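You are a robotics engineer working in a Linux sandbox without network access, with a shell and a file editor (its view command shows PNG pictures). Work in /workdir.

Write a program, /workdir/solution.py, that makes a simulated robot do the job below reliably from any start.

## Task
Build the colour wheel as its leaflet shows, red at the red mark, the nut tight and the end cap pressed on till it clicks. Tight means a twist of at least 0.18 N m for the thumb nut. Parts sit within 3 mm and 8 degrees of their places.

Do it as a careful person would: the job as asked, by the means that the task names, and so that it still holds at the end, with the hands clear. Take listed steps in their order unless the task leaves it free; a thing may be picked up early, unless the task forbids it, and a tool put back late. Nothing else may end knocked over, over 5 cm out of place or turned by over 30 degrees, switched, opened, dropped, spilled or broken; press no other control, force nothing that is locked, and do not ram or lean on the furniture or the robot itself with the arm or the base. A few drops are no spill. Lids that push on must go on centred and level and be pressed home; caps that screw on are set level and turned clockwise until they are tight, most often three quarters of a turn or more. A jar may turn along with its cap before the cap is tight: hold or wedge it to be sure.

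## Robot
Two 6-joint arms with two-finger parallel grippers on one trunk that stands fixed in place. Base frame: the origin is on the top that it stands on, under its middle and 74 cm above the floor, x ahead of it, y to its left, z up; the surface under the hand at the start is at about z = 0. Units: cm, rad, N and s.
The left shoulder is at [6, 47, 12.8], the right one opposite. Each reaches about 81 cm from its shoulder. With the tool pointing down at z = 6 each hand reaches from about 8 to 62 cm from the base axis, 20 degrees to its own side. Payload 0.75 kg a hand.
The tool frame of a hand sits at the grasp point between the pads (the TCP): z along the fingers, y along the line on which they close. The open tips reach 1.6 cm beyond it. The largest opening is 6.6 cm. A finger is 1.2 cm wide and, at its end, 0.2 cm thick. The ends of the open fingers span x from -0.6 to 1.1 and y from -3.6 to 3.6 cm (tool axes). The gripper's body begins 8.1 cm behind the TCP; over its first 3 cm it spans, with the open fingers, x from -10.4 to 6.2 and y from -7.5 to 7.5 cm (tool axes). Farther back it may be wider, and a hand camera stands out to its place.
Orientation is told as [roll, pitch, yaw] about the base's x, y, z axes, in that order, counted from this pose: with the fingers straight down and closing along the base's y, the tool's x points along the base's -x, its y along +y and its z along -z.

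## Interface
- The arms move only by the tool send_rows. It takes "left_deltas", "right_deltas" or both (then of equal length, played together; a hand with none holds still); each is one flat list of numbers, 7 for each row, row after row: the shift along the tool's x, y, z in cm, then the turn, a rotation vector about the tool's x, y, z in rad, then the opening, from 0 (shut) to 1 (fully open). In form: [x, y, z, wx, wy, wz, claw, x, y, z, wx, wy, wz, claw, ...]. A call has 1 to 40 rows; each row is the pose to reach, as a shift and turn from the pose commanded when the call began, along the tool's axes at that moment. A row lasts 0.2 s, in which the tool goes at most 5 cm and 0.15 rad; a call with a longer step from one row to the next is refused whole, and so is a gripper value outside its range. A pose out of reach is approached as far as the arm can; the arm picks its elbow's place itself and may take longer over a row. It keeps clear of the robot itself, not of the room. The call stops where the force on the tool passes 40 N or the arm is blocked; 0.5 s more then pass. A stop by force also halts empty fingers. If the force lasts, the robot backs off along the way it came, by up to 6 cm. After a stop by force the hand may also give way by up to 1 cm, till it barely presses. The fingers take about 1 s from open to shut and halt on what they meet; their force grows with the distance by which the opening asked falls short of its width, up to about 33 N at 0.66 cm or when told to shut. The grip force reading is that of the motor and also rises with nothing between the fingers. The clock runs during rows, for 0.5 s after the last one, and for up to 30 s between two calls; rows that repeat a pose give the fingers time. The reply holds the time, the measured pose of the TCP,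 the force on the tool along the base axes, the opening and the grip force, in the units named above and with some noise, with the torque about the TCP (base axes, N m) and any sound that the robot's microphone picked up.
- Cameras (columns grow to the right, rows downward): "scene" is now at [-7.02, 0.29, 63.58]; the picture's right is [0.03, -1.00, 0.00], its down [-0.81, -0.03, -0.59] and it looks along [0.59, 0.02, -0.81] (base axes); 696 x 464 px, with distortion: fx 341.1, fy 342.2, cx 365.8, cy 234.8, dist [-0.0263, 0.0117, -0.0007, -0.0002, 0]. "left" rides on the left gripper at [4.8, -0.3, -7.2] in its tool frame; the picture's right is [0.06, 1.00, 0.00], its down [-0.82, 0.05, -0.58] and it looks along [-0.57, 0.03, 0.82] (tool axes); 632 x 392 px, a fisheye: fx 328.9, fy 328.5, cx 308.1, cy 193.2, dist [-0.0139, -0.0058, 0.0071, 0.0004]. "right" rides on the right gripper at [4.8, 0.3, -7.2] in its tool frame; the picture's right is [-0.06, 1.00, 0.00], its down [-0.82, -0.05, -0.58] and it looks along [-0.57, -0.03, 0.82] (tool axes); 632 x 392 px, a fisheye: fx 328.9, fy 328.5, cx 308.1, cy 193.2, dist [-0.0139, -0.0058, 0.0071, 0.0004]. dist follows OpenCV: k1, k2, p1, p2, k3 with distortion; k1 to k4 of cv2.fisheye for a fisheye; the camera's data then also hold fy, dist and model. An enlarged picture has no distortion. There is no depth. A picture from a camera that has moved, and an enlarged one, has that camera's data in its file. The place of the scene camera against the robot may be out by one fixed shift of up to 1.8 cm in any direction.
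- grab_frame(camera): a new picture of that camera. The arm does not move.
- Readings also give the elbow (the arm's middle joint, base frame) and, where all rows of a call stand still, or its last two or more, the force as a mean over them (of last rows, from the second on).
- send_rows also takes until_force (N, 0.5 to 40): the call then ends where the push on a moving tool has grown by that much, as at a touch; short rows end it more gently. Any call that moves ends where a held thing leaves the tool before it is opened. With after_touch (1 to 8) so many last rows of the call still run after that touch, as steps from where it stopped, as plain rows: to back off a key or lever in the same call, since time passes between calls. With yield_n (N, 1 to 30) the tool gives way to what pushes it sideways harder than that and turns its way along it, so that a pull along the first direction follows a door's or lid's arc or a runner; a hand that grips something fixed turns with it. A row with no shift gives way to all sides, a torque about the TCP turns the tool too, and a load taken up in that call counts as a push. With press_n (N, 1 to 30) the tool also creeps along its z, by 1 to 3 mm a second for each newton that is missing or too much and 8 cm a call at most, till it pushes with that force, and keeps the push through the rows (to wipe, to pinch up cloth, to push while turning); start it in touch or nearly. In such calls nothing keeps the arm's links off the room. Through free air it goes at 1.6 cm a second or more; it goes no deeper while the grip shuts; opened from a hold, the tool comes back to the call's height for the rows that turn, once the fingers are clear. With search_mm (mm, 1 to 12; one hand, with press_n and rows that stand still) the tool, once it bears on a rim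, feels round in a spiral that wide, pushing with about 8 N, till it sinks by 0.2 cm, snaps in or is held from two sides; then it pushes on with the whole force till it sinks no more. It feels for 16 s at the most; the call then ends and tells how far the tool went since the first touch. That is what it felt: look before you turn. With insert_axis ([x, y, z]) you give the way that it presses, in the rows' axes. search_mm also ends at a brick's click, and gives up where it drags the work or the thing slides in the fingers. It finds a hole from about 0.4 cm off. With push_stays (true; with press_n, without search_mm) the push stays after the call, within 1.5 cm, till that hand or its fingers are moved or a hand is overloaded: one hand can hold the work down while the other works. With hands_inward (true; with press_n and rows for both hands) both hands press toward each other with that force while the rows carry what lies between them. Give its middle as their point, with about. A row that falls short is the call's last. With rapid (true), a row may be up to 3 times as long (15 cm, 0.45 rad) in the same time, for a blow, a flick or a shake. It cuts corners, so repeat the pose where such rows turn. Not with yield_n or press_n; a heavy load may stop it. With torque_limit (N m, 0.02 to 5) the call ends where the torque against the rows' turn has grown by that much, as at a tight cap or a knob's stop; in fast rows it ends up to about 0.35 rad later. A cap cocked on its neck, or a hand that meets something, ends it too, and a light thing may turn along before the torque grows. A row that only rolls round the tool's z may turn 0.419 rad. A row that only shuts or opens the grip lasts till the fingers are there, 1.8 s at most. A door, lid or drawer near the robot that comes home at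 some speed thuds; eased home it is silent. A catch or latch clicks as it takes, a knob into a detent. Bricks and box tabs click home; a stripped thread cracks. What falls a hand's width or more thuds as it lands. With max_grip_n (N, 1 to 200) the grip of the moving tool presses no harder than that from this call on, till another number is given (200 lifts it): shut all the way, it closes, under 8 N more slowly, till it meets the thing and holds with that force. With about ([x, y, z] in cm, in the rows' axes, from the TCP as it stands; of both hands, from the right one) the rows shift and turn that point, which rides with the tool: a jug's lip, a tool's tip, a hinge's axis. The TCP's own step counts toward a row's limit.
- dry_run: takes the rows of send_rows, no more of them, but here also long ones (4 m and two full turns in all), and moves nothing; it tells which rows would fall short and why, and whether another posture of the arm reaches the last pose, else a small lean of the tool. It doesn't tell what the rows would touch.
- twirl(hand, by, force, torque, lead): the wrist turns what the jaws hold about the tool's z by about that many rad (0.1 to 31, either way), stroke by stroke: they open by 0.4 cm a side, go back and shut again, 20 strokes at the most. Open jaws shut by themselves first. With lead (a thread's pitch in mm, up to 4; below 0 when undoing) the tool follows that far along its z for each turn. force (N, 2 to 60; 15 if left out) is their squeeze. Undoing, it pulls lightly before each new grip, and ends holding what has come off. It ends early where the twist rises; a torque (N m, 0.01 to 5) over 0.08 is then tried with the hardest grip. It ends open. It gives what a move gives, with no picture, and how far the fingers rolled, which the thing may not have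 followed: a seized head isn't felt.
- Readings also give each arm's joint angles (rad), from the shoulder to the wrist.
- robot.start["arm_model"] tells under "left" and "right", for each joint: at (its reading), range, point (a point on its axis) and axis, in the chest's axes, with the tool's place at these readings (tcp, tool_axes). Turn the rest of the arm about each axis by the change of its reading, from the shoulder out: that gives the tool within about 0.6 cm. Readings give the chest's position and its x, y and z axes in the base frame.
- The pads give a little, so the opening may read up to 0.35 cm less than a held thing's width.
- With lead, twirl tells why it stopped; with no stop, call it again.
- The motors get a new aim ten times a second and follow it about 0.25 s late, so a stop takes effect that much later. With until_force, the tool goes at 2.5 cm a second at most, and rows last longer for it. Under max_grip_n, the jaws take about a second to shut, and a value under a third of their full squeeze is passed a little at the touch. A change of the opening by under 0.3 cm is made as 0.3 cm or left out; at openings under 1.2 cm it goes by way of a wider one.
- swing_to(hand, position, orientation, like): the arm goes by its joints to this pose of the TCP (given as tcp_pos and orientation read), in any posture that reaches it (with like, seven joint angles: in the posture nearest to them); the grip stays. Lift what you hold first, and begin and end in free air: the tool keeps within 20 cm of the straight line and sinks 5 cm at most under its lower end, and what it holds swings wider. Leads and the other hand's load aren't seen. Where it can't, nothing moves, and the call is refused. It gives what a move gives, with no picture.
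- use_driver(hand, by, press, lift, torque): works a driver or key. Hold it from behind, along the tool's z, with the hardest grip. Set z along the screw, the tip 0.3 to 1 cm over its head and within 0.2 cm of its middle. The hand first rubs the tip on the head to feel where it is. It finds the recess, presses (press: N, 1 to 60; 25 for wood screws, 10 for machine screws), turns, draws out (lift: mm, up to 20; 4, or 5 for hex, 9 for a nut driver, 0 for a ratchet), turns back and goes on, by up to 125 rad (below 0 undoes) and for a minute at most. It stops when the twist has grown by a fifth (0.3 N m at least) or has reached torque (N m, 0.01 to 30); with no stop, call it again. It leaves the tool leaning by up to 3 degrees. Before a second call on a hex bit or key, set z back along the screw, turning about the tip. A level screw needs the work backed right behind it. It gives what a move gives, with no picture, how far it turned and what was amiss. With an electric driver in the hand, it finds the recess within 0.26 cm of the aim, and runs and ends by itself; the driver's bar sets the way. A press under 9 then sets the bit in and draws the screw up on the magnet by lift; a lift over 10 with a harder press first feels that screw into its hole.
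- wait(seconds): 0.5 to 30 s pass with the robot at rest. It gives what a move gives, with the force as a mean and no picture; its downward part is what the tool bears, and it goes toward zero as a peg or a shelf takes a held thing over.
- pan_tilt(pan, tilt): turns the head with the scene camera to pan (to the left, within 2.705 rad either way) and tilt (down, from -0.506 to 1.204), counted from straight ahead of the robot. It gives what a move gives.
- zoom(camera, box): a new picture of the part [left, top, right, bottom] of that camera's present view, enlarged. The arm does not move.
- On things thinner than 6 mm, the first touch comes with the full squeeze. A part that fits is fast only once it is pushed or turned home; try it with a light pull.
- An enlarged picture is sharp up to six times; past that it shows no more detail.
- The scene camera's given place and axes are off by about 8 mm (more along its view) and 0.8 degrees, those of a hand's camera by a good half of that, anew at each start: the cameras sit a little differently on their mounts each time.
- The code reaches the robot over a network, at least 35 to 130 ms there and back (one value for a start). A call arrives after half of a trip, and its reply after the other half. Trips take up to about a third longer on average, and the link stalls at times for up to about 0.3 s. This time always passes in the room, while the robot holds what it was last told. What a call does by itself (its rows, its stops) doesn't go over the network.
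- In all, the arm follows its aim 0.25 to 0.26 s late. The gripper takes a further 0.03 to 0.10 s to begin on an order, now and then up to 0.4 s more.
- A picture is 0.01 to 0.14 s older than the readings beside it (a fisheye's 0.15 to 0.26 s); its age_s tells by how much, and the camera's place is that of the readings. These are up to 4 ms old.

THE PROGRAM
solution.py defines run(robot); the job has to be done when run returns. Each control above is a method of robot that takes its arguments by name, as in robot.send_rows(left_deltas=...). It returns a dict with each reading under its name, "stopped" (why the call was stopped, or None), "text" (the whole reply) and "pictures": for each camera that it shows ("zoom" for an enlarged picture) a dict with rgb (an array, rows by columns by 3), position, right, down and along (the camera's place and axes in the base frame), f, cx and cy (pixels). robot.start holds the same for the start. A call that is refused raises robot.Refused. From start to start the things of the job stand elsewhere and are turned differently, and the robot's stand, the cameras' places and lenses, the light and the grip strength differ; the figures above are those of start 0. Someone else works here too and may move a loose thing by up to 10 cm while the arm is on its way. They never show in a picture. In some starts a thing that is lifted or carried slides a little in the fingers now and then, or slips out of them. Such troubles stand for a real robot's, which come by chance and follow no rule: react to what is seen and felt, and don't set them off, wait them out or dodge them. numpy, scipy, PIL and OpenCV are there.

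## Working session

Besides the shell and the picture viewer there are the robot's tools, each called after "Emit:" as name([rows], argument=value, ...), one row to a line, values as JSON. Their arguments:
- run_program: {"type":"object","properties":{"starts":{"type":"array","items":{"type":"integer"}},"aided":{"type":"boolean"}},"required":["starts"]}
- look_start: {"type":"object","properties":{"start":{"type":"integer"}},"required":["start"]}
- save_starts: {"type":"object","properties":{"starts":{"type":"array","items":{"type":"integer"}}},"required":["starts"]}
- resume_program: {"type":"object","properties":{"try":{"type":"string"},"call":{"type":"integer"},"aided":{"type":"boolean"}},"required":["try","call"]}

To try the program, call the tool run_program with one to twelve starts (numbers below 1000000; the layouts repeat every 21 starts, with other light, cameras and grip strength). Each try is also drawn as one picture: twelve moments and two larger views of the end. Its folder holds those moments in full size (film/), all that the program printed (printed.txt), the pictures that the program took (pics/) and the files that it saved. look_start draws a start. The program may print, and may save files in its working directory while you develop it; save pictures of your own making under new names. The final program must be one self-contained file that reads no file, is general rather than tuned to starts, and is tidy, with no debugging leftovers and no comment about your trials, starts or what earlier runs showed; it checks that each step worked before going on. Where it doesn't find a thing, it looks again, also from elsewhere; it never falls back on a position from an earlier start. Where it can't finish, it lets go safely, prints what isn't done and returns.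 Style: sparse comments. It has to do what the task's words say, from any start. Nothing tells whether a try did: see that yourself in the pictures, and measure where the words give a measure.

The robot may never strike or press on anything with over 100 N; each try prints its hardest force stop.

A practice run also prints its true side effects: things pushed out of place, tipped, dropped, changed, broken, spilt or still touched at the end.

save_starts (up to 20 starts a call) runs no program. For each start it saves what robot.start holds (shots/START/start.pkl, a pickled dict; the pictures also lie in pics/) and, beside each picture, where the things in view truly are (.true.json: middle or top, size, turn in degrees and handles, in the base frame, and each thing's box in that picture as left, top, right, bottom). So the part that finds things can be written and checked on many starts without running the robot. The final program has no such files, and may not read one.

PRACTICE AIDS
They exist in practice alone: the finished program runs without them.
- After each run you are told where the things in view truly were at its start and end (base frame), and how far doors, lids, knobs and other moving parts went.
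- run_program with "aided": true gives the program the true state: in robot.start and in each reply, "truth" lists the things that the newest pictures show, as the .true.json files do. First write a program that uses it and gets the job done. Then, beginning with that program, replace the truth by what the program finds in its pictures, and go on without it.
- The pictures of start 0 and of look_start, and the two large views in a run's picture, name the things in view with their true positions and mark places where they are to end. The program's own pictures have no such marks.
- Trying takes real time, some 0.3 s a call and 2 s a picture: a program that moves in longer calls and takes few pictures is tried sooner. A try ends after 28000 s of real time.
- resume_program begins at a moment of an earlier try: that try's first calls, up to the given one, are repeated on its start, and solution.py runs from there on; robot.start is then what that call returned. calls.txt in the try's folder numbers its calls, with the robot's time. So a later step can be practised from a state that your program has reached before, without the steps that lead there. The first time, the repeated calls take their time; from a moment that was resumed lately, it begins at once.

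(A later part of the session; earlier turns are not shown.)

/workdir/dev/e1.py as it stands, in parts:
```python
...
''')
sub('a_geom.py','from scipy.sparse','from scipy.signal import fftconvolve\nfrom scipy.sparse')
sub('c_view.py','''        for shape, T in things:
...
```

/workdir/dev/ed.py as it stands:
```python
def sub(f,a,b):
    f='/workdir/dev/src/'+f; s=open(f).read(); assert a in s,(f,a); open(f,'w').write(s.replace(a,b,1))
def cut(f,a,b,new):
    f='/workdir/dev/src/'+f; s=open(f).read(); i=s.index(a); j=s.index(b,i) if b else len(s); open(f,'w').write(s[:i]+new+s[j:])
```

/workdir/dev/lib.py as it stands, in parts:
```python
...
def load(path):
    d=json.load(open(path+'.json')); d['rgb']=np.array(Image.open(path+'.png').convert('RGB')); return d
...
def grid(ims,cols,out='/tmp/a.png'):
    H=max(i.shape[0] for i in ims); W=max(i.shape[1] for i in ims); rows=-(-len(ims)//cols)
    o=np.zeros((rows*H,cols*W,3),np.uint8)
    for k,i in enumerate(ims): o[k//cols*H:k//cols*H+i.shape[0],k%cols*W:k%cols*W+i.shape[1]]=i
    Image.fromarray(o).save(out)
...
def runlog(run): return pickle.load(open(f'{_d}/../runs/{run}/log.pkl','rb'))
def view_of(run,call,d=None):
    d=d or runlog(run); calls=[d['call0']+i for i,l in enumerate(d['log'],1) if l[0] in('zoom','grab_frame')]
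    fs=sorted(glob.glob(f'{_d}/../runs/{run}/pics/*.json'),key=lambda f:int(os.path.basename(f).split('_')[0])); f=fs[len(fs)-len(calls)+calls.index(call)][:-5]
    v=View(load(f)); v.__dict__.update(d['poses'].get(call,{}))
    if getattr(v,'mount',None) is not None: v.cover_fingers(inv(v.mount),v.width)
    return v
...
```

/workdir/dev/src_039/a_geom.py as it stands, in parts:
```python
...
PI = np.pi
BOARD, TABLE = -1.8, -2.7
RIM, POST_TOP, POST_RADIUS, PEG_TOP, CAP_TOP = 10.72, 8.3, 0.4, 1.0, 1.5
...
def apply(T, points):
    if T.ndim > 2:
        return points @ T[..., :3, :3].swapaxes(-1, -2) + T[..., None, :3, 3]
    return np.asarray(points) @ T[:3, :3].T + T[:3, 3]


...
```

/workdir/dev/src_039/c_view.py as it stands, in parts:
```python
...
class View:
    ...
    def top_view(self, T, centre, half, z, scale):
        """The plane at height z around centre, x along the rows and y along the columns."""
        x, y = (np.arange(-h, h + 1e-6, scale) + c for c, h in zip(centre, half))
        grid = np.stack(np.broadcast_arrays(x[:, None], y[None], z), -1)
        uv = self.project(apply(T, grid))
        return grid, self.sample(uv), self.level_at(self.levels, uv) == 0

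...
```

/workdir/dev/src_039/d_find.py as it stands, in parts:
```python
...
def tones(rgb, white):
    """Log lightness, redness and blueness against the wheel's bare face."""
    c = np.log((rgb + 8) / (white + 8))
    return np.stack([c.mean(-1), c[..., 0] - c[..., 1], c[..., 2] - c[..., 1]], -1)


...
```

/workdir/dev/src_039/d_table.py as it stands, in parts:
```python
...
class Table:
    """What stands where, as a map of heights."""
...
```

```bash
cd /workdir/dev; cat src/c_view.py src/d_find.py src/d_table.py
```

```text
# ---------------------------------------------------------------- pictures

HIDDEN = 250.0


class View:
    """A picture with its lens, and a map of what covers what."""

    def __init__(self, picture):
        self.image = picture["rgb"].astype(np.float32)
        self.size = np.array(self.image.shape[1::-1])
        self.f = np.array([picture["f"], picture.get("fy", picture["f"])])
        self.centre = np.array([picture["cx"], picture["cy"]])
        self.model, self.k = picture.get("model"), picture.get("dist")
        self.stated = frame([picture["right"], picture["down"], picture["along"]], picture["position"])
        self.levels = np.zeros(self.image.shape[:2], np.float32)
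        self.shadow = 0.6 if self.model == "fisheye" else 0.2

    def project(self, points):
        xy, z, k = points[..., :2], points[..., 2:], self.k
        if self.model == "fisheye":
            r = norm(xy, axis=-1, keepdims=True) + 1e-9
            t = np.minimum(np.arctan2(r, z), 1.5)
            xy = xy / r * t * np.polyval([k[3], k[2], k[1], k[0], 1], t * t)
        else:
            xy = np.clip(xy / np.maximum(z, 0.1), -20, 20)
            if self.model:
                r2 = np.minimum((xy * xy).sum(-1, keepdims=True), 3)
                p = np.array([k[3], k[2]])
                xy = xy * (np.polyval([k[4], k[1], k[0], 1], r2) + 2 * (xy @ p)[..., None]) + r2 * p
        return xy * self.f + self.centre

    def normals(self, T, points, tangents):
        uv = self.project(apply(T, points))
        along = self.project(apply(T, points + 0.01 * tangents)) - uv
        return uv, along[:, ::-1] * (1, -1) / (norm(along, axis=1, keepdims=True) + 1e-12)

    def sample(self, uv):
        return cv2.remap(self.image, uv.astype(np.float32), None, cv2.INTER_LINEAR, borderMode=cv2.BORDER_REPLICATE)

    @staticmethod
    def level_at(levels, uv):
        return cv2.remap(levels, uv.astype(np.float32), None, cv2.INTER_NEAREST, borderValue=HIDDEN)

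    def paint(self, levels, points, level, margin=0):
        corners = np.rint(self.project(points) * 8).astype(np.int32)
        cv2.fillPoly(levels, [corners], level, shift=3)
        if margin:
            cv2.polylines(levels, [corners], True, level, 2 * margin, shift=3)

    def cover(self, shape, T, level, levels=None, margin=0):
        levels = self.levels if levels is None else levels
        for z in np.linspace(shape.foot, shape.height, int(4 + 20 * shape.height / shape.size ** 1.5)):
            self.paint(levels, apply(T, shape.outline + (0, 0, z)), level - 0.5, margin)
        self.paint(levels, apply(T, shape.outline + (0, 0, shape.height)), level)

    def without(self, things):
        """A copy in which some (shape, pose) are masked."""
        view = copy.copy(self)
        view.levels = self.levels.copy()
        for shape, T in things:
            T = inv(self.pose) @ T
            uv = self.project(apply(T, shape.solid))
            if (uv.max(0) > 0).all() and (uv.min(0) < self.size).all():
                view.cover(shape, T, HIDDEN, margin=2)
        return view

    def cover_fingers(self, tool, width):
        for side in (-1, 1):
            hull = self.project(apply(tool, finger_hull(side, width)))
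            for a, b in zip(hull, hull[1:]):
                corners = cv2.convexHull(np.rint(np.vstack([a, b])).astype(np.int32))
                cv2.fillPoly(self.levels, [corners], HIDDEN)
                cv2.polylines(self.levels, [corners], True, HIDDEN, int(self.f[0] / 70))

    def top_view(self, T, centre, half, z, scale):
        """The plane at height z around centre, x along the rows and y along the columns."""
        x, y = (np.arange(-h, h + 1e-6, scale) + c for c, h in zip(centre, half))
        grid = np.stack(np.broadcast_arrays(x[:, None], y[None], z), -1)
        uv = self.project(apply(T, grid))
        return grid, self.sample(uv), self.level_at(self.levels, uv) == 0

    def responses(self, T, rows, span, levels):
        """How much each edge shows at each half pixel across it."""
        uv, normal = self.normals(T, rows[:, :3], rows[:, 3:6])
        across = uv[:, None] + np.arange(-span - 4, span + 4.1, 0.5)[:, None] * normal[:, None]
        along = normal[:, None, ::-1] * (1, -1)
        strip = sum(self.sample(across + k * along) for k in (-1, 0, 1))
        strip /= strip.mean((1, 2), keepdims=True) + 60

        def at(k):
            return strip[:, 8 + k:strip.shape[1] - 8 + k]

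        def dip(half, inner):
            floor = sum(at(k) for k in range(-inner, inner + 1)) / (2 * inner + 1)
            return 2 * (np.minimum(at(half), at(-half)) - floor).min(-1)

        kind = rows[:, 6:7]
        response = np.where(kind == STEP, norm(at(2) - at(-2), axis=-1), np.where(kind == LINE, dip(6, 1), dip(8, 4)))
        hidden = self.level_at(levels, across) > rows[:, 7:8]
        hidden = maximum_filter1d(hidden, 7, axis=1)[:, 8:-8]
        return uv, normal, np.where(hidden, 0, np.maximum(response, 0)), ~hidden[:, 2 * span]

    def jacobian(self, T, rows, uv, normal):
        shifted = [self.project(apply(T @ pose(*e), rows[:, :3])) for e in np.eye(6) * 1e-4]
        return ((np.array(shifted) - uv) * normal).sum(-1).T / 1e-4

    def fit(self, T, model, sigma, spans, faint=0.05, axes=np.eye(3)):
        """Refines the pose T of a model in the camera's frame; sigma tells how far off it may be along some axes.

        Wide spans are searched at random, narrow ones by least squares. Returns the pose,
        the share of the visible edges that were found, and their number.
        """
        prior, weights = T, np.kron(np.eye(2), axes) / np.reshape(sigma, (6, 1))
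        sure = weights.T @ weights
        random = np.random.default_rng(0)
        for span in spans:
            rows, levels = model(T)
            uv, normal, response, visible = self.responses(T, rows, span, levels)
            if visible.sum() < 10:
                return T, 0.0, 0
            J = self.jacobian(T, rows, uv, normal)
            away = unpose(inv(prior) @ T)
            step = np.zeros(6)
            if span > 6:
                score = np.clip(response / (4 * faint), 0, 1) * rows[:, 8:9]
                spread = np.linalg.cholesky(inv(J[visible].T @ J[visible] * 9 / span ** 2 / visible.sum() + sure))
                for scale in (0.7, 0.45, 0.3, 0.18, 0.1):
                    blur = max(1.0, span * scale * 0.3)
                    soft = gaussian_filter1d(maximum_filter1d(score, int(2 * blur) | 1, axis=1), blur, axis=1)
                    tries = step + random.normal(size=(600, 6)) @ spread.T * scale
                    column = np.clip(np.rint((tries @ J.T + span) * 2).astype(int), 0, 4 * span)
                    total = soft[np.arange(len(J)), column].sum(1) - 0.5 * np.square((tries + away) @ weights.T).sum(1)
                    step = tries[np.argsort(-total)[:6]].mean(0)
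            else:
                offsets = np.arange(-span, span + 0.1, 0.5)
                peaks = np.where(response[:, 1:-1] >= np.maximum(response[:, 2:], response[:, :-2]), response[:, 1:-1], 0)
                j = 1 + np.argmax(peaks * np.exp(-0.5 * (offsets[1:-1] / span) ** 2), 1)
                i = np.arange(len(J))
                a, b, c = response[i, j - 1], response[i, j], response[i, j + 1]
                found = offsets[j] + np.clip(0.25 * (a - c) / np.minimum(a - 2 * b + c, -1e-6), -0.3, 0.3)
                strength = np.clip((peaks[i, j - 1] - faint) / (2 * faint), 0, 1) * visible * (np.minimum(a, c) > 0)
                for _ in range(6):
                    w = rows[:, 8] * strength / (1 + ((found - J @ step) * 5 / span) ** 2)
                    step = np.linalg.solve(J.T @ (J * w[:, None]) + sure, J.T @ (w * found) - sure @ away)
            T = T @ pose(*step)
        good = ((strength > 0) & (abs(found - J @ step) < 1.0)).sum()
        return T, good / visible.sum(), good

    def fit_shape(self, shape, T, sigma, spans, axes=np.eye(3)):
        def model(T):
            levels = np.zeros_like(self.levels)
            near, _, face_on = shape.faces(inv(T)[:3, 3])
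            self.paint(levels, apply(T, shape.outline + (0, 0, near)), float(face_on))
            levels = cv2.erode(levels, np.ones((5, 5), np.uint8))
            return shape.edges(self, T), np.maximum(levels, self.levels)
        return self.fit(T, model, sigma, spans, shape.faint, axes)

    def fit_wheel(self, T, placed, sigma, spans):
        def model(T):
            levels, rows = np.zeros_like(self.levels), [PRINT]
            for shape, seat in sorted(placed, key=lambda item: item[0].height + item[1][2, 3]):
                level = 10 * (shape.height + seat[2, 3])
                self.cover(shape, T @ seat, level, levels)
                if len(shape.holes) == 2:
                    rows.append(moved(seat, shape.edges(self, T @ seat, level, 0.3)[::2]))
            self.cover(POST, T, 10 * POST_TOP, levels)
            return np.vstack(rows), np.maximum(levels, self.levels)
        return self.fit(T, model, sigma, spans)


# ---------------------------------------------------------------- finding things

def find_wheel(view, guess, reach, fitted=()):
    """The pose of the wheel in the camera's frame, sought by its pale rim within reach of a guess."""
    scale = 0.25
    grid, top, seen = view.top_view(guess, (0, 0), (reach + 14, reach + 14), 0, scale)
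    pale = np.log(top[..., 2] + 10)
    pale[~seen] = pale[seen].mean()
    r = np.hypot(*np.mgrid[-52:53, -52:53]) * scale
    face, around = (r < RIM) & (r > (9.6 if fitted else -1)), (r > RIM) & (r < 13)
    score = cv2.matchTemplate(pale, (face / face.sum() - around / around.sum()).astype(np.float32), cv2.TM_CCORR)
    i, j = np.unravel_index(score.argmax(), score.shape)
    angles = np.arange(180) * PI / 90

    def marked(T):
        """For each turn of the wheel, how much of the red mark shows where it belongs, or may be hidden there."""
        uv = view.project(apply(T, polar(np.linspace(9.4, 10.8, 6)[:, None], angles)))
        rim = view.sample(uv)
        red = tones(rim, np.median(rim[2:4], (0, 1)))[..., 1] > 0.6
        red = np.maximum(red, 0.35 * (view.level_at(view.levels, uv) > 0))
        return uniform_filter1d(np.minimum(2 * red.mean(0), 1), 21, mode="wrap")

    def refine(T):
        T, share, count = view.fit_wheel(T, fitted, (1, 1, 1, 0.05, 0.05, 0.08), (30, 15, 8, 4, 3, 2))
        as_guessed = abs(yaw_of(inv(guess) @ T)) < 0.2
        fits.append((share * count * (0.5 + marked(T)[0]) * (1.3 if as_guessed else 1), T, share))
        return T

    fits = []
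    for turn in (0, 0.3, -0.3):
        T = refine(guess @ pose(*grid[i + 52, j + 52], rz=turn))
        refine(T @ pose(rz=angles[marked(T).argmax()]))
        _, T, share = max(fits, key=first)
        if share > 0.7:
            break
    return T, share


def tones(rgb, white):
    """Log lightness, redness and blueness against the wheel's bare face."""
    c = np.log((rgb + 8) / (white + 8))
    return np.stack([c.mean(-1), c[..., 0] - c[..., 1], c[..., 2] - c[..., 1]], -1)


def likeness(tone, part, shadow):
    """1 where a tone fits a part's colour, which a shadow may darken by the given amount."""
    colour, leeway = part.colour, {HUB: 2, COLLAR: 1.5}.get(part.shape, 1)
    light, shiny = tone[..., 0] - colour[0], part.shape is COLLAR or part.shape is CAP and part.upset
    light = np.where(light < 0, np.minimum(light + shadow, 0), light * (0.4 if shiny else 1))
    hue = np.array(colour[1:])
    strength = np.clip(tone[..., 1:] @ hue / (hue @ hue), 0.7, 1.2)
    off = norm(tone[..., 1:] - strength[..., None] * hue, axis=-1)
    like = np.exp(-0.5 * ((light / (0.22 + 0.3 * norm(hue))) ** 2 + (off / (0.09 + 0.08 * norm(hue))) ** 2) / leeway ** 2)
    return np.maximum(like, 0.4 * (part.shape is COLLAR))  # steel mirrors what is around it


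def grain(image, floor):
    """The direction of the edges at each pixel as a vector of the doubled angle, shorter where they are faint."""
    x, y = np.gradient(np.atleast_3d(image), axis=(0, 1))
    return np.dstack([(x * x - y * y).sum(-1), 2 * (x * y).sum(-1)]) / ((x * x + y * y).sum(-1, keepdims=True) + floor ** 2)


def stencils(shape, T, slant, scale):
    """Filters for the face of a shape against its surroundings, its holes and its outline, as they show at z = 0."""
    half = int((shape.size + 0.9 + tipped(T) * shape.height) / scale)
    face, holes = np.zeros((2, 2 * half + 1, 2 * half + 1), np.uint8)

    def cells(points):
        points = apply(T, points)
        return np.rint(((points - points[:, 2:] * slant)[:, 1::-1] / scale + half) * 8).astype(np.int32)

    near, _, face_on = shape.faces(apply(inv(T), 40 * slant))
    cv2.fillPoly(face, [cv2.convexHull(cells(shape.solid)) if tipped(T) else cells(shape.outline + (0, 0, near))], 1, shift=3)
    for x, y in shape.holes if face_on else ():
        cv2.fillPoly(holes, [cells(ring(0.8 * shape.bore, 12, (x, y, near))[:, :3])], 1, shift=3)
    outline = grain(cv2.GaussianBlur(np.float32(face > holes), (0, 0), 0.7), 0.3)
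    around = cv2.distanceTransform(1 - face, cv2.DIST_L2, 3) * scale
    band = (around > 0.1) & (around < 0.8)
    face = cv2.erode(face, np.ones((3, 3), np.uint8)) > cv2.dilate(holes, np.ones((3, 3), np.uint8))
    face, band, holes = (np.float32(cells / max(cells.sum(), 1)) for cells in (face, band, holes))
    by_face, by_holes = (0.1, 1.0) if shape is HUB else (0.8, 0.9)  # the hub has the colour of the board
    return np.dstack([by_face * (face - 0.6 * band), by_holes * (holes - 2 * face) * holes.any(),
                      outline / norm(outline, axis=-1).sum()]).astype(np.float32)


def bare_face(view, T):
    uv = view.project(apply(T, polar(np.array([[6.3], [8.5], [10]]), np.arange(60) * PI / 30)))
    return np.median(view.sample(uv)[view.level_at(view.levels, uv) == 0], 0)


def candidates(view, part, attitude, centre, half, foot, scale, count):
    """Likely places of a part in an attitude around centre, with their scores, the best first."""
    shape = part.shape
    middle = apply(attitude, shape.solid.mean(0) if tipped(attitude) else (0, 0, shape.height))[2]
    z = foot + (CAP_TOP / 2 if shape is CAP else middle)
    slant = (view.pose[:3, 3] - (*centre, z)) / (view.pose[2, 3] - z)
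    grid, top, seen = view.top_view(inv(view.pose), centre, np.add(half, shape.size + 1), z, scale / 2)
    lines = grain(cv2.GaussianBlur(np.log(top + 20), (0, 0), 0.7), 0.04) * seen[..., None]
    grid, seen, top, lines = grid[::2, ::2], seen[::2, ::2], *(cv2.GaussianBlur(x, (0, 0), 1.0)[::2, ::2] for x in (top, lines))
    tone = tones(top, view.white).astype(np.float32)
    like = (likeness(tone, part, view.shadow + 0.3 * tipped(attitude)) * seen).astype(np.float32)
    plug = cv2.getStructuringElement(cv2.MORPH_ELLIPSE, (int(1.3 / scale) | 1,) * 2)
    dark = np.clip(cv2.morphologyEx(tone[..., 0].copy(), cv2.MORPH_BLACKHAT, plug) / 0.7, 0, 1)
    dark *= cv2.morphologyEx(like, cv2.MORPH_CLOSE, plug)
    cues = np.dstack([like, dark, lines]).astype(np.float32)
    best, best_yaw = np.full(like.shape, -1.0), np.zeros(like.shape)
    yaws = np.arange(0, 2 * PI if tipped(attitude) else max(shape.spin, 0.01), 4 * scale / max(shape.size, shape.height))
    for yaw in yaws if like.max() > 0.3 else []:
        stencil = stencils(shape, pose(z=-middle, rz=yaw) @ attitude, slant, scale)
        score = fftconvolve(cues, stencil[::-1, ::-1], "same", (0, 1)).sum(-1)
        best_yaw[score > best] = yaw
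        best = np.maximum(best, score)
    best[(abs(grid[..., :2] - centre) > half).any(-1)] = -1
    found = []
    while len(found) < count and best.max() > 0.15:
        i = np.unravel_index(best.argmax(), best.shape)
        found.append((best[i], pose(*grid[i][:2], foot, rz=best_yaw[i])))
        best[norm(grid - grid[i], axis=-1) < 2] = -1
    return found


def colour_match(view, part, T):
    """How well a part that lies at T in the camera's frame shows its colour."""
    shape, lying = part.shape, tipped(view.pose @ T)
    uv = view.project(apply(T, np.multiply.outer((0.68, 0.85), shape.outline) + (0, 0, shape.height / (1 + lying))))
    seen = view.level_at(view.levels, uv) == 0
    like = likeness(tones(view.sample(uv), view.white), part, view.shadow + 0.3 * lying)
    return like[seen].sum() / max(seen.sum(), seen.size / 2) * (mouth_match(view, T) if shape is CAP else 1)


def mouth_match(view, T):
    """Less than 1 where the near end of a cap at T shows a dark mouth that it shouldn't, or none where it should."""
    eye = inv(T)[:3, 3]
    uv = view.project(apply(T, polar(np.array([[0.15], [0.58]]), np.arange(12) * PI / 6, CAP.height * (eye[2] > 0))))
    inner, outer = view.sample(uv).mean((1, 2)) + 5
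    dark = np.interp(inner / outer, (0.5, 0.75), (1, 0))
    return 1 - 0.7 * abs(dark - (eye[2] < 0)) * (abs(eye[2]) > 0.25 * norm(eye))


def measure(view, part, guess, sigma):
    """Refines a rough pose of a part. Returns how well it fits, and the pose."""
    span = int(np.clip(view.f[0] / norm((guess - view.pose)[:3, 3]) * (0.8 + sigma), 7, 30))
    spans = [s for s in (span, span // 2) if s > 6] + [5, 3, 2]
    sigma = 0.4, 0.4, 0.1 + 2 * sigma, sigma, sigma, 0.12
    T, share, _ = view.fit_shape(part.shape, inv(view.pose) @ guess, sigma, spans, guess[:3, :3])
    return share * colour_match(view, part, T) ** 0.5 * part.odds(guess), view.pose @ T


def rests(view, shape, T, table):
    """Ways in which a shape may rest, with their uncertainty, if it shows where it would at T."""
    eye, top = view.pose[:3, 3], apply(T, (0, 0, shape.height))
    above = top[2] - apply(T, shape.solid)[:, 2].min()
    low, high, slope = table.support(shape, T)
    ways = [(foot, 0) for foot in np.linspace(low, high, 2 * max(1, round(high - low)) + 1)[1::2]]
    ways += [(low + 0.5 * (high - low), steep) for steep in (1, 1.7) if high > low and not tipped(T)]
    for foot, steep in ways:
        centre = eye + (top - eye) * (foot + above - eye[2]) / (top[2] - eye[2])
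        tilt = pose(*centre, *np.clip(steep * np.cross(slope, (0, 0, 1)), -0.7, 0.7))
        yield tilt @ pose(*-top) @ T, 0.2 if high > low else 0.02 + 0.04 * tipped(T)


def measure_near(view, part, attitude, place, scale, table):
    """The fits of a part in an attitude near a rough place."""
    shape, fits = part.shape, []
    flips = 8 if shape is CAP and tipped(attitude) else 2 if shape.spin > PI or tipped(attitude) and shape is NUT else 1
    for _, place in candidates(view, part, attitude, place[:2, 3], (1.3, 1.3), place[2, 3], scale, 1):
        for flip in np.arange(flips) * 2 * PI / flips:
            fits += [measure(view, part, *rest) for rest in rests(view, shape, place @ pose(rz=flip) @ attitude, table)]
    return [(fit * (1 if shape is CAP else open_face(view, T)), T) for fit, T in fits if table.bears(apply(T, shape.solid))]


def open_face(view, T):
    """Less than 1 where a part at T shows edge on, as any two parallel lines might."""
    ray = (view.pose - T)[:3, 3]
    return np.interp(abs(ray @ T[:3, 2]) / norm(ray), (0.1, 0.3), (0.65, 1))


def locate(views, part, table, guess=None):
    """The best fitting pose of a part in any of some (view, centre, half size, height), and how well it fits."""
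    coarse, attitudes = min(0.4, part.shape.width / 8), list(part.shape.attitudes())[:None if part.upset else 1]
    fits = [(0.0, None)] + [measure(view, part, guess, 0.1 if tipped(guess) else 0.02 + tilt_of(guess) / 2)
                            for view, *_ in views if guess is not None]
    for looks in attitudes[:2]:
        rough = [(score * part.odds(place), view, place) for view, centre, half, foot in views if max(map(first, fits)) < 0.8
                 for score, place in candidates(view, part, looks, centre, half, foot, coarse, 5) if table.bears(place[:3, 3])]
        rough.sort(key=lambda item: -item[0])
        for (rank, (score, view, place)), attitude in itertools.product(enumerate(rough[:12]), attitudes):
            if max(map(first, fits)) < (0.9 if rank < 5 and score > 0.6 * rough[0][0] else 0.55):
                fits += measure_near(view, part, attitude, place, coarse / 2.5, table)
    return max(fits, key=first)
# ---------------------------------------------------------------- the table

class Table:
    """What stands where, as a map of heights."""
    CELL, CORNER, SIZE = 0.25, np.array([-60.0, -90.0]), (480, 720)

    def __init__(self, view, base, shoulders):
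        grid, top, seen = view.top_view(inv(view.pose), (0, 0), (30, 60), BOARD, 0.25)
        tone = tones(cv2.GaussianBlur(top, (0, 0), 1), view.white)
        wood = (tone[..., 1] - tone[..., 2] > 0.22) & (tone[..., 1] > 0.05) & (tone[..., 2] < -0.1) & seen
        wood = cv2.morphologyEx(wood.astype(np.uint8), cv2.MORPH_OPEN, np.ones((5, 5), np.uint8))
        wood[norm(grid[..., :2], axis=-1) < RIM + 1] = 1
        labels = cv2.connectedComponents(wood)[1]
        wood = labels == labels[120, 240]
        local = apply(inv(base), grid[wood])
        spans = []
        for axis in (0, 1):
            counts, bins = np.histogram(local[:, axis], np.arange(-100, 100, 0.5))
            full = np.flatnonzero(counts > 0.5 * np.percentile(counts[counts > 0], 70))
            spans.append((bins[full[0]], bins[full[-1] + 1]))
        (near, far), (right, left) = self.spans = spans
        cells = np.stack(np.indices(self.SIZE), -1) * self.CELL + self.CORNER
        x, y, _ = np.moveaxis(apply(inv(base), np.dstack([cells, np.zeros(self.SIZE)])), -1, 0)
        self.floor = self.surface = np.where((x > near) & (y > right) & (y < left), BOARD, TABLE).astype(np.float32)
        leaflets = np.where(x > far, BOARD + 1.25 * (x - far), TABLE)
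        walls = np.where((np.hypot(x, y) < 4) | (abs(y) > 58), 80, TABLE)
        self.robot = [(FOOT, base)] + [(shape, base @ pose(*at[:2])) for at in shoulders for shape in (MOUNT, SHOULDER)]
        self.fixed = np.maximum.reduce([self.floor, leaflets, walls]).astype(np.float32)

    def at(self, heights, points):
        cells = np.clip(np.rint((points[..., :2] - self.CORNER) / self.CELL).astype(int), 0, np.subtract(self.SIZE, 1))
        return heights[cells[..., 0], cells[..., 1]]

    def bears(self, points):
        """Whether something can lie there, or would be within the leaflets."""
        return (self.at(self.fixed, points) - self.at(self.floor, points)).mean() < 0.35

    def support(self, shape, T):
        """The lowest and the highest at which a shape may rest there, and the slope of the ground."""
        around = apply(T, 1.15 * shape.outline)
        under = self.at(self.surface, around)
        core = self.at(self.surface, apply(T, polar(min(shape.size, 1.2), np.arange(8) * PI / 4)))
        slope = np.linalg.lstsq(around - around.mean(0), under - under.mean(), rcond=1e-3)[0] * (1, 1, 0)
        if under.max() > BOARD + 0.1:
            return min(under.min(), 0.0), under.max(), slope
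        return core.min() if core.min() == under.max() else under.min(), under.max(), slope

    def heights(self, things, margin, ground=None):
        """The map with some (shape, pose) on it, everything widened by a margin."""
        heights = (self.fixed if ground is None else ground).copy()
        for top, shape, T in sorted(((apply(T, shape.solid)[:, 2].max(), shape, T) for shape, T in things), key=first):
            cells = np.rint((apply(T, shape.solid)[:, :2] - self.CORNER) / self.CELL)[:, ::-1].astype(np.int32)
            cv2.fillPoly(heights, [cv2.convexHull(cells) if tipped(T) else cells[:len(shape.outline)]], float(top))
        width = 2 * round(margin / self.CELL) + 1
        return cv2.dilate(heights, cv2.getStructuringElement(cv2.MORPH_ELLIPSE, (width, width)))

    def clearance(self, heights, points):
        return (points[..., 2] - self.at(heights, points)).min(-1)
```

```bash
cd /workdir/dev; cat > /tmp/sp.py <<'E'
import pickle,glob,numpy as np,sys
sys.path.insert(0,'/workdir/dev')
from lib import *
import __main__
for d in sorted(glob.glob('/workdir/runs/0[23][0-9]_*')):
    try: L=pickle.load(open(d+'/log.pkl','rb'))
    except Exception as e: continue
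    if L['table'] and L['call0']==0: print(d[-12:],np.round(L['table']['spans'],1).tolist())
E
cat lib.py; export OMP_NUM_THREADS=1 OPENBLAS_NUM_THREADS=1; python /tmp/sp.py; ls ../runs/039_start55 ../runs/039_start55/pics | head -40
```

```text
import os,glob,json,pickle,sys
from PIL import Image
_d=os.path.dirname(os.path.abspath(__file__))
note=lambda *a:None
exec(compile(''.join(open(f).read() for f in sorted(glob.glob(_d+'/src/*.py'))),'sol','exec'))
np.set_printoptions(suppress=True,precision=3,linewidth=170)
def load(path):
    d=json.load(open(path+'.json')); d['rgb']=np.array(Image.open(path+'.png').convert('RGB')); return d
def draw(v,items,s=2,mask=True):
    im=v.image.copy()
    if mask: im[v.levels>=HIDDEN,2]+=50
    im=cv2.resize(np.clip(im,0,255).astype(np.uint8),None,fx=s,fy=s,interpolation=cv2.INTER_CUBIC)
    for T,P in items:
        for u in v.project(apply(T,P[:,:3])):
            cv2.circle(im,tuple(np.rint(((u+.5)*s-.5)*8).astype(int).tolist()),6,(0,255,0),-1,cv2.LINE_AA,3)
    return im
def grid(ims,cols,out='/tmp/a.png'):
    H=max(i.shape[0] for i in ims); W=max(i.shape[1] for i in ims); rows=-(-len(ims)//cols)
    o=np.zeros((rows*H,cols*W,3),np.uint8)
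    for k,i in enumerate(ims): o[k//cols*H:k//cols*H+i.shape[0],k%cols*W:k%cols*W+i.shape[1]]=i
    Image.fromarray(o).save(out)
import types
def runlog(run): return pickle.load(open(f'{_d}/../runs/{run}/log.pkl','rb'))
def view_of(run,call,d=None):
    d=d or runlog(run); calls=[d['call0']+i for i,l in enumerate(d['log'],1) if l[0] in('zoom','grab_frame')]
    fs=sorted(glob.glob(f'{_d}/../runs/{run}/pics/*.json'),key=lambda f:int(os.path.basename(f).split('_')[0])); f=fs[len(fs)-len(calls)+calls.index(call)][:-5]
    v=View(load(f)); v.__dict__.update(d['poses'].get(call,{}))
    if getattr(v,'mount',None) is not None: v.cover_fingers(inv(v.mount),v.width)
    return v
def table_of(d):
    t=Table.__new__(Table); t.__dict__.update(d["table"]); t.surface=t.floor; A=d["states"]["ready"]["arms"]; t.robot=[(FOOT,A[0]["base"])]+[(h,A[0]["base"]@pose(*a["shoulder"][:2])) for a in A for h in (MOUNT,SHOULDER)]; return t
def builder_of(run,tag,d=None):
    d=d or runlog(run); s=d['states'][tag]
    b=Builder.__new__(Builder); b.__dict__.update(s['b']); b.arms=[]
    for x in s['arms']:
        a=Arm.__new__(Arm); a.__dict__.update(x); a.setbacks=[]; b.arms.append(a)
    b.parts=leaflet(); b.held=b.grip=b.aim=None
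    for p,l in zip(b.parts,s['lies']): p.lies=l
    b.placed=[b.parts[i] for i in s['placed']]; b.active=None
    t=b.table=Table.__new__(Table); t.__dict__.update(d['table']); A=b.arms
    t.robot=[(FOOT,A[0].base)]+[(h,A[0].base@pose(*a.shoulder[:2])) for a in A for h in (MOUNT,SHOULDER)]
    return b
def crop(v,shape,T,half=60,s=3):
    Tc=inv(v.pose)@T; im=draw(v,[(Tc,shape.edges(v,Tc))],s,False); u=(v.project(Tc[:3,3])*s).astype(int); h=half*s
    return np.pad(im,((h,h),(h,h),(0,0)))[max(u[1],0):u[1]+2*h,max(u[0],0):u[0]+2*h]
s/020_start1 [[20.5, 53.5], [-47.5, 37.0]]
s/020_start2 [[21.0, 54.0], [-46.5, 38.0]]
s/020_start6 [[20.0, 53.5], [-47.5, 36.5]]
s/020_start7 [[22.0, 55.0], [-47.5, 37.0]]
/024_start17 [[21.5, 54.5], [-47.5, 37.0]]
s/024_start2 [[21.0, 54.5], [-46.5, 38.0]]
s/024_start6 [[20.0, 53.0], [-47.5, 36.5]]
s/024_start9 [[19.5, 53.0], [-42.0, 42.5]]
/025_start10 [[20.5, 54.0], [-47.0, 37.5]]
/025_start11 [[20.5, 53.5], [-47.0, 37.5]]
/025_start12 [[20.5, 53.5], [-47.0, 37.5]]
/025_start15 [[20.0, 53.5], [-46.0, 38.5]]
/025_start23 [[21.0, 54.0], [-46.5, 38.0]]
/026_start13 [[21.5, 54.5], [-42.0, 42.5]]
/026_start14 [[20.5, 53.5], [-47.0, 38.0]]
/026_start16 [[20.0, 53.0], [-46.0, 38.5]]
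/026_start18 [[20.0, 53.0], [-46.0, 38.5]]
/026_start19 [[20.5, 53.5], [-47.0, 37.0]]
s/026_start8 [[21.5, 54.5], [-47.5, 37.0]]
/031_start22 [[20.5, 53.5], [-47.5, 37.0]]
/031_start24 [[21.0, 54.5], [-47.5, 37.5]]
/031_start28 [[21.5, 55.0], [-47.5, 37.0]]
/031_start34 [[21.0, 54.5], [-42.0, 42.5]]
/031_start37 [[20.0, 53.0], [-46.0, 38.5]]
/031_start40 [[20.5, 53.5], [-47.0, 37.5]]
/039_start42 [[21.0, 54.0], [-42.0, 42.5]]
/039_start46 [[21.5, 54.5], [-42.0, 42.0]]
/039_start47 [[21.5, 54.5], [-47.5, 37.0]]
/039_start50 [[21.5, 54.5], [-47.5, 37.0]]
/039_start55 [[21.5, 54.5], [-42.5, 12.0]]
/039_start58 [[20.0, 52.5], [-46.0, 38.0]]
../runs/039_start55:
calls.txt
film
film.png
log.pkl
notes.txt
pics
printed.txt
solution.py

../runs/039_start55/pics:
000_left.json
000_left.png
000_right.json
000_right.png
000_scene.json
000_scene.png
005_scene.json
005_scene.png
006_zoom.json
006_zoom.png
009_right.json
009_right.png
012_right.json
012_right.png
015_right.json
015_right.png
018_right.json
018_right.png
020_right.json
020_right.png
023_right.json
023_right.png
028_left.json
028_left.png
031_left.json
031_left.png
034_left.json
034_left.png
037_left.json
```

```bash
cd /workdir/dev; export OMP_NUM_THREADS=1 OPENBLAS_NUM_THREADS=1; cat > /tmp/t.py <<'E'
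import sys; sys.path.insert(0,'/workdir/dev')
from lib import *
import __main__
ims=[]
for run in ['039_start55','039_start42']:
    d=runlog(run); v=view_of(run,5,d); s=d['states']['ready']['b']; v.pose=s['base']@v.stated; v.white=s['white']
    grid_, top, seen = v.top_view(inv(v.pose), (0, 0), (30, 60), BOARD, 0.25)
    tone = tones(cv2.GaussianBlur(top, (0, 0), 1), v.white)
    wood = (tone[..., 1] - tone[..., 2] > 0.22) & (tone[..., 1] > 0.05) & (tone[..., 2] < -0.1) & seen
    ims+=[v.image.astype(np.uint8), np.vstack([top.astype(np.uint8),np.dstack([wood*255]*3).astype(np.uint8)])]
    print(v.white,[tone[120,j] for j in (100,150,180,300,330,380,440)])
grid(ims,2)
E
python /tmp/t.py
```

```text
[252.313 231.406 194.812] [array([-0.316,  0.139, -0.253], dtype=float32), array([-0.315,  0.138, -0.254], dtype=float32), array([-0.31 ,  0.14 , -0.252], dtype=float32), array([-0.289,  0.14 , -0.239], dtype=float32), array([-0.255,  0.132, -0.238], dtype=float32), array([-0.255,  0.132, -0.238], dtype=float32), array([-0.255,  0.132, -0.237], dtype=float32)]
[143.501 141.718 126.094] [array([-0.277,  0.117, -0.217], dtype=float32), array([-0.301,  0.124, -0.223], dtype=float32), array([-0.283,  0.129, -0.234], dtype=float32), array([-0.212,  0.128, -0.224], dtype=float32), array([-0.225,  0.126, -0.235], dtype=float32), array([-0.23 ,  0.13 , -0.231], dtype=float32), array([-0.209,  0.123, -0.226], dtype=float32)]
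```

View /tmp/a.png

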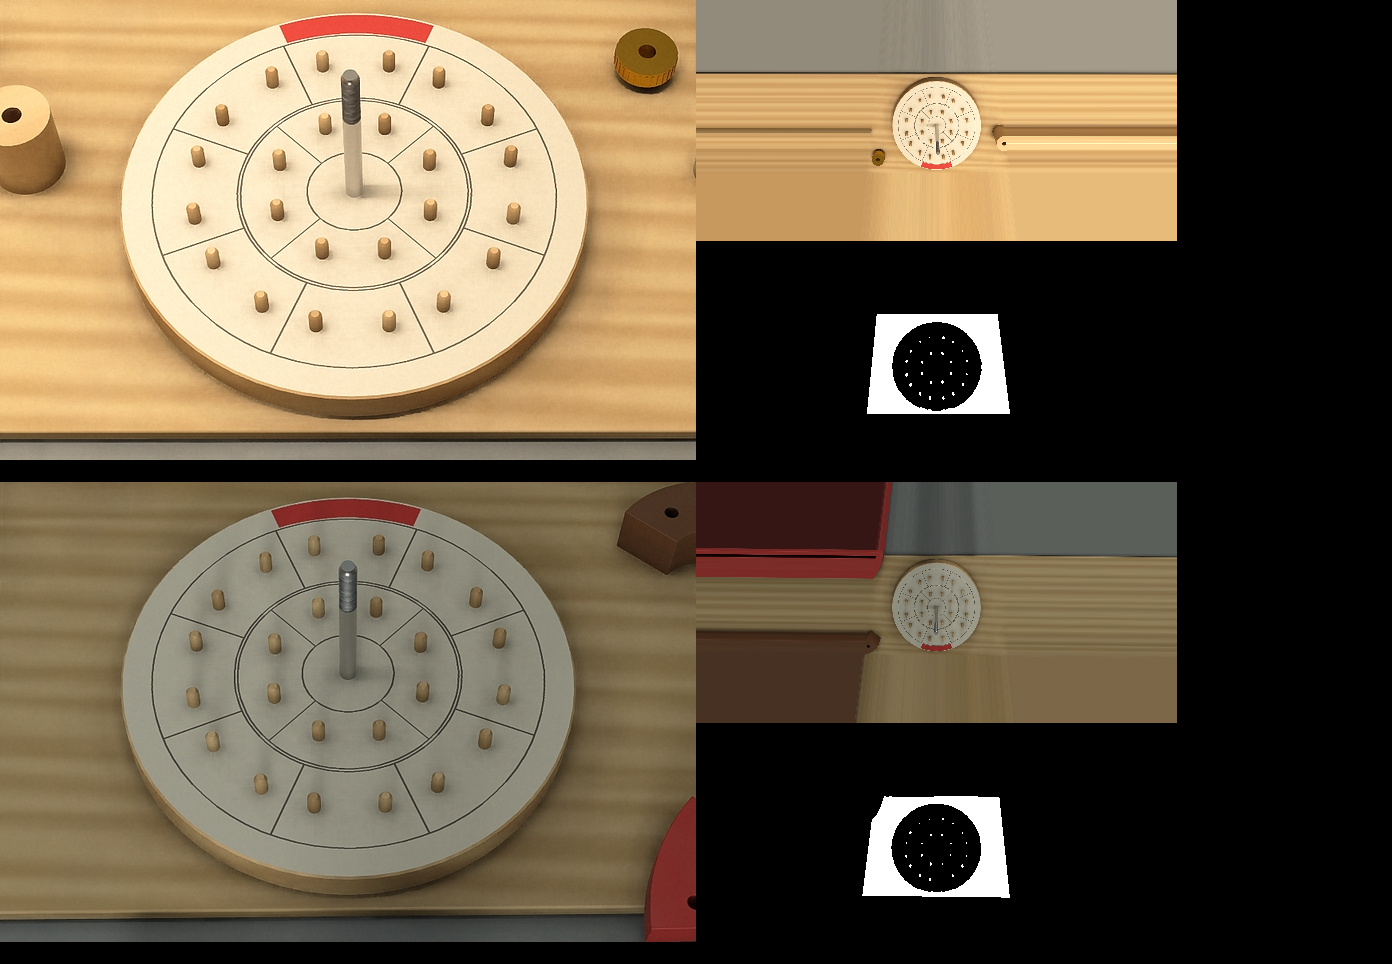

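```bash
cd /workdir/dev; export OMP_NUM_THREADS=1 OPENBLAS_NUM_THREADS=1; sed -i 's/view_of(run,5,d)/view_of(run,4,d)/' /tmp/t.py; python /tmp/t.py
```

```text
[252.313 231.406 194.812] [array([-0.377,  0.145, -0.25 ], dtype=float32), array([-0.235,  0.111, -0.223], dtype=float32), array([-0.214,  0.116, -0.245], dtype=float32), array([-0.155,  0.101, -0.23 ], dtype=float32), array([-0.061,  0.003, -0.175], dtype=float32), array([-0.053,  0.006, -0.176], dtype=float32), array([-0.099, -0.034,  0.056], dtype=float32)]
[143.501 141.718 126.094] [array([-0.376,  0.143, -0.246], dtype=float32), array([-0.766, -0.977,  0.048], dtype=float32), array([-0.196,  0.126, -0.237], dtype=float32), array([-0.087,  0.134, -0.216], dtype=float32), array([-0.077,  0.119, -0.211], dtype=float32), array([-0.088,  0.114, -0.194], dtype=float32), array([-0.255, -0.063,  0.089], dtype=float32)]
```

View /tmp/a.png

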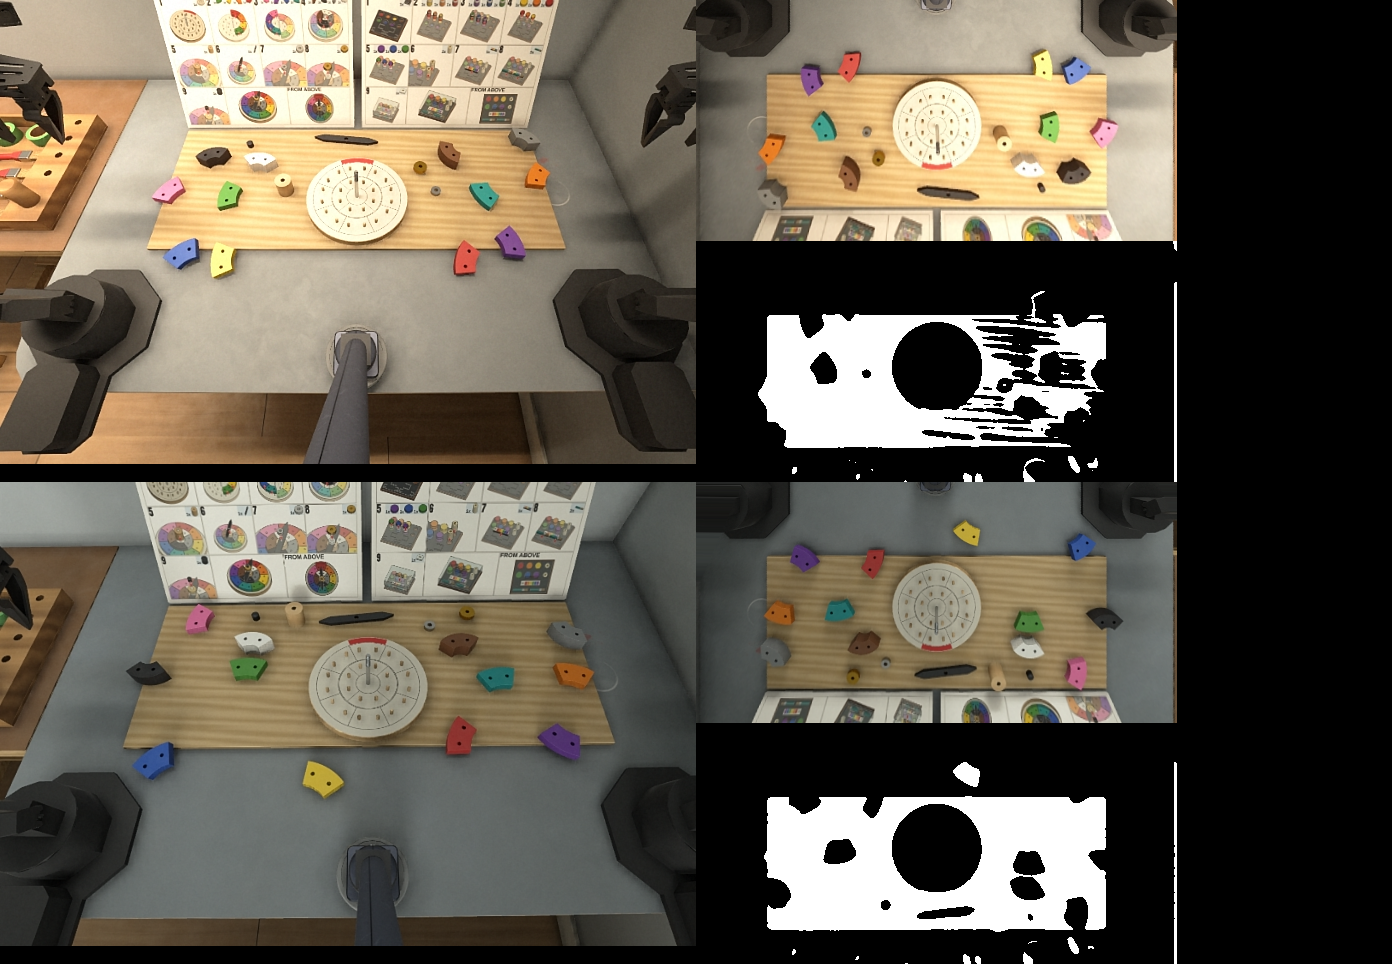

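```bash
cd /workdir/dev; export OMP_NUM_THREADS=1 OPENBLAS_NUM_THREADS=1; ls ../shots | tr '\n' ' '; cat > /tmp/e.py <<'E'
from ed import *
cut('d_table.py','        tone = tones(cv2.GaussianBlur(top, (0, 0), 1), view.white)','        cells = np.stack(np.indices', '''        wood = (tones(cv2.GaussianBlur(top, (0, 0), 1), view.white)[..., 2] < -0.11) & seen
        wood = cv2.morphologyEx(wood.astype(np.uint8), cv2.MORPH_OPEN, np.ones((5, 5), np.uint8))
        wood[norm(grid[..., :2], axis=-1) < RIM + 1] = 1
        labels = cv2.connectedComponents(wood)[1]
        spans = []
        for values, length in zip(apply(inv(base), grid[labels == labels[120, 240]]).T, BOARD_SIZE):
            middles = np.median(values) + np.arange(-10, 10, 0.25)
            covered = np.array([(abs(values - middle) < length / 2).sum() for middle in middles])
            spans.append(middles[covered > 0.998 * covered.max()].mean() + np.array([-0.5, 0.5]) * length)
        (near, far), (right, left) = self.spans = spans
''')
sub('a_geom.py','BOARD, TABLE = -1.8, -2.7','BOARD, TABLE, BOARD_SIZE = -1.8, -2.7, (33.2, 84.5)')
E
cat ed.py; PYTHONPATH=$PYTHONPATH:. python /tmp/e.py; sed -n 1,28p src/d_table.py
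cat > /tmp/t.py <<'E'
import sys; sys.path.insert(0,'/workdir/dev')
from lib import *
import __main__
for dd in sorted(glob.glob('/workdir/runs/0[23][0-9]_*')):
    run=os.path.basename(dd)
    try: d=runlog(run)
    except Exception: continue
    if not(d['table'] and d['call0']==0): continue
    try:
        c=[i for i,l in enumerate(d['log'],1) if l[0]=='grab_frame'][0]
        v=view_of(run,c,d); s=d['states']['ready']['b']; v.pose=s['base']@v.stated; v.white=s['white']
        A=d['states']['ready']['arms']
        t=Table(v,A[0]['base'],[a['shoulder'] for a in A])
        print(run,np.round(np.ravel(t.spans),1),np.round(np.ravel(t.spans)-np.ravel(d['table']['spans']),1), inv(A[0]['base'])[:2,3].round(1))
    except Exception as e: print(run,repr(e))
E
python /tmp/t.py
```

```text
0 1 10 11 12 13 14 15 16 17 18 19 2 3 4 5 6 7 8 9 def sub(f,a,b):
    f='/workdir/dev/src/'+f; s=open(f).read(); assert a in s,(f,a); open(f,'w').write(s.replace(a,b,1))
def cut(f,a,b,new):
    f='/workdir/dev/src/'+f; s=open(f).read(); i=s.index(a); j=s.index(b,i) if b else len(s); open(f,'w').write(s[:i]+new+s[j:])
# ---------------------------------------------------------------- the table

class Table:
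    """What stands where, as a map of heights."""
    CELL, CORNER, SIZE = 0.25, np.array([-60.0, -90.0]), (480, 720)

    def __init__(self, view, base, shoulders):
        grid, top, seen = view.top_view(inv(view.pose), (0, 0), (30, 60), BOARD, 0.25)
        wood = (tones(cv2.GaussianBlur(top, (0, 0), 1), view.white)[..., 2] < -0.11) & seen
        wood = cv2.morphologyEx(wood.astype(np.uint8), cv2.MORPH_OPEN, np.ones((5, 5), np.uint8))
        wood[norm(grid[..., :2], axis=-1) < RIM + 1] = 1
        labels = cv2.connectedComponents(wood)[1]
        spans = []
        for values, length in zip(apply(inv(base), grid[labels == labels[120, 240]]).T, BOARD_SIZE):
            middles = np.median(values) + np.arange(-10, 10, 0.25)
            covered = np.array([(abs(values - middle) < length / 2).sum() for middle in middles])
            spans.append(middles[covered > 0.998 * covered.max()].mean() + np.array([-0.5, 0.5]) * length)
        (near, far), (right, left) = self.spans = spans
        cells = np.stack(np.indices(self.SIZE), -1) * self.CELL + self.CORNER
        x, y, _ = np.moveaxis(apply(inv(base), np.dstack([cells, np.zeros(self.SIZE)])), -1, 0)
        self.floor = self.surface = np.where((x > near) & (y > right) & (y < left), BOARD, TABLE).astype(np.float32)
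        leaflets = np.where(x > far, BOARD + 1.25 * (x - far), TABLE)
        walls = np.where((np.hypot(x, y) < 4) | (abs(y) > 58), 80, TABLE)
        self.robot = [(FOOT, base)] + [(shape, base @ pose(*at[:2])) for at in shoulders for shape in (MOUNT, SHOULDER)]
        self.fixed = np.maximum.reduce([self.floor, leaflets, walls]).astype(np.float32)

    def at(self, heights, points):
        cells = np.clip(np.rint((points[..., :2] - self.CORNER) / self.CELL).astype(int), 0, np.subtract(self.SIZE, 1))
020_start1 [ 20.4  53.6 -47.3  37.2] [-0.1  0.1  0.2  0.2] [32. -5.]
020_start2 [ 21.   54.2 -46.5  38. ] [-0.   0.2 -0.  -0. ] [32.5 -4.2]
020_start6 [ 20.3  53.5 -47.5  37. ] [ 0.3 -0.   0.   0.5] [31.7 -5.2]
020_start7 [ 21.9  55.1 -47.4  37.1] [-0.1  0.1  0.1  0.1] [33.3 -5.1]
024_start17 [ 21.6  54.8 -47.7  36.8] [ 0.1  0.3 -0.2 -0.2] [33.1 -5.4]
024_start2 [ 21.   54.2 -46.5  38. ] [-0.  -0.3 -0.  -0. ] [32.4 -4.3]
024_start6 [ 20.1  53.3 -47.4  37.1] [0.1 0.3 0.1 0.6] [31.7 -5.1]
024_start9 [ 19.9  53.1 -41.9  42.6] [0.4 0.1 0.1 0.1] [31.4  0.3]
025_start10 [ 20.6  53.8 -47.   37.5] [ 0.1 -0.2 -0.  -0. ] [32.3 -4.5]
025_start11 [ 20.4  53.6 -46.9  37.6] [-0.1  0.1  0.1  0.1] [32.  -4.7]
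025_start12 [ 20.2  53.4 -47.2  37.3] [-0.3 -0.1 -0.2 -0.2] [31.8 -4.7]
025_start15 [ 20.2  53.4 -46.2  38.3] [ 0.2 -0.1 -0.2 -0.2] [31.8 -4. ]
025_start23 [ 20.8  54.  -46.5  38. ] [-0.2 -0.   0.   0. ] [32.4 -4.3]
026_start13 [ 21.4  54.6 -42.4  42.1] [-0.1  0.1 -0.4 -0.4] [32.9  0.1]
026_start14 [ 20.4  53.6 -46.9  37.6] [-0.1  0.1  0.1 -0.4] [32.  -4.5]
026_start16 [ 19.8  53.  -46.2  38.3] [-0.2 -0.  -0.2 -0.2] [31.4 -4. ]
026_start18 [ 19.8  53.  -45.8  38.7] [-0.2  0.   0.2  0.2] [31.4 -3.8]
026_start19 [ 20.6  53.8 -47.2  37.3] [ 0.1  0.3 -0.2  0.3] [32.1 -4.9]
026_start8 [ 21.6  54.8 -47.5  37. ] [0.1 0.3 0.  0. ] [33.  -5.2]
031_start22 [ 20.6  53.8 -47.5  37. ] [ 0.1  0.3 -0.  -0. ] [31.9 -5.1]
031_start24 [ 21.4  54.6 -47.3  37.2] [ 0.4  0.1  0.2 -0.3] [32.9 -4.9]
031_start28 [ 21.8  55.  -47.3  37.2] [ 0.3 -0.   0.2  0.2] [33.2 -5.1]
031_start34 [ 21.3  54.5 -42.2  42.3] [ 0.3 -0.  -0.2 -0.2] [32.8  0.1]
031_start37 [ 19.9  53.1 -46.2  38.3] [-0.1  0.1 -0.2 -0.2] [31.4 -4. ]
031_start40 [ 20.6  53.8 -47.   37.5] [0.1 0.3 0.  0. ] [32.2 -4.8]
039_start42 [ 20.9  54.1 -42.1  42.4] [-0.1  0.1 -0.1 -0.1] [32.4  0.1]
039_start46 [ 21.3  54.5 -42.2  42.3] [-0.2 -0.  -0.2  0.3] [32.8  0. ]
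039_start47 [ 21.6  54.8 -47.6  36.9] [ 0.1  0.3 -0.1 -0.1] [33.1 -5.3]
039_start50 [ 21.5  54.7 -47.5  37. ] [-0.   0.2  0.   0. ] [33.1 -5.2]
039_start55 [ 21.2  54.4 -42.2  42.3] [-0.3 -0.1  0.3 30.3] [32.9  0.1]
039_start58 [ 19.8  53.  -46.2  38.3] [-0.2  0.5 -0.2  0.3] [31.4 -4. ]
```

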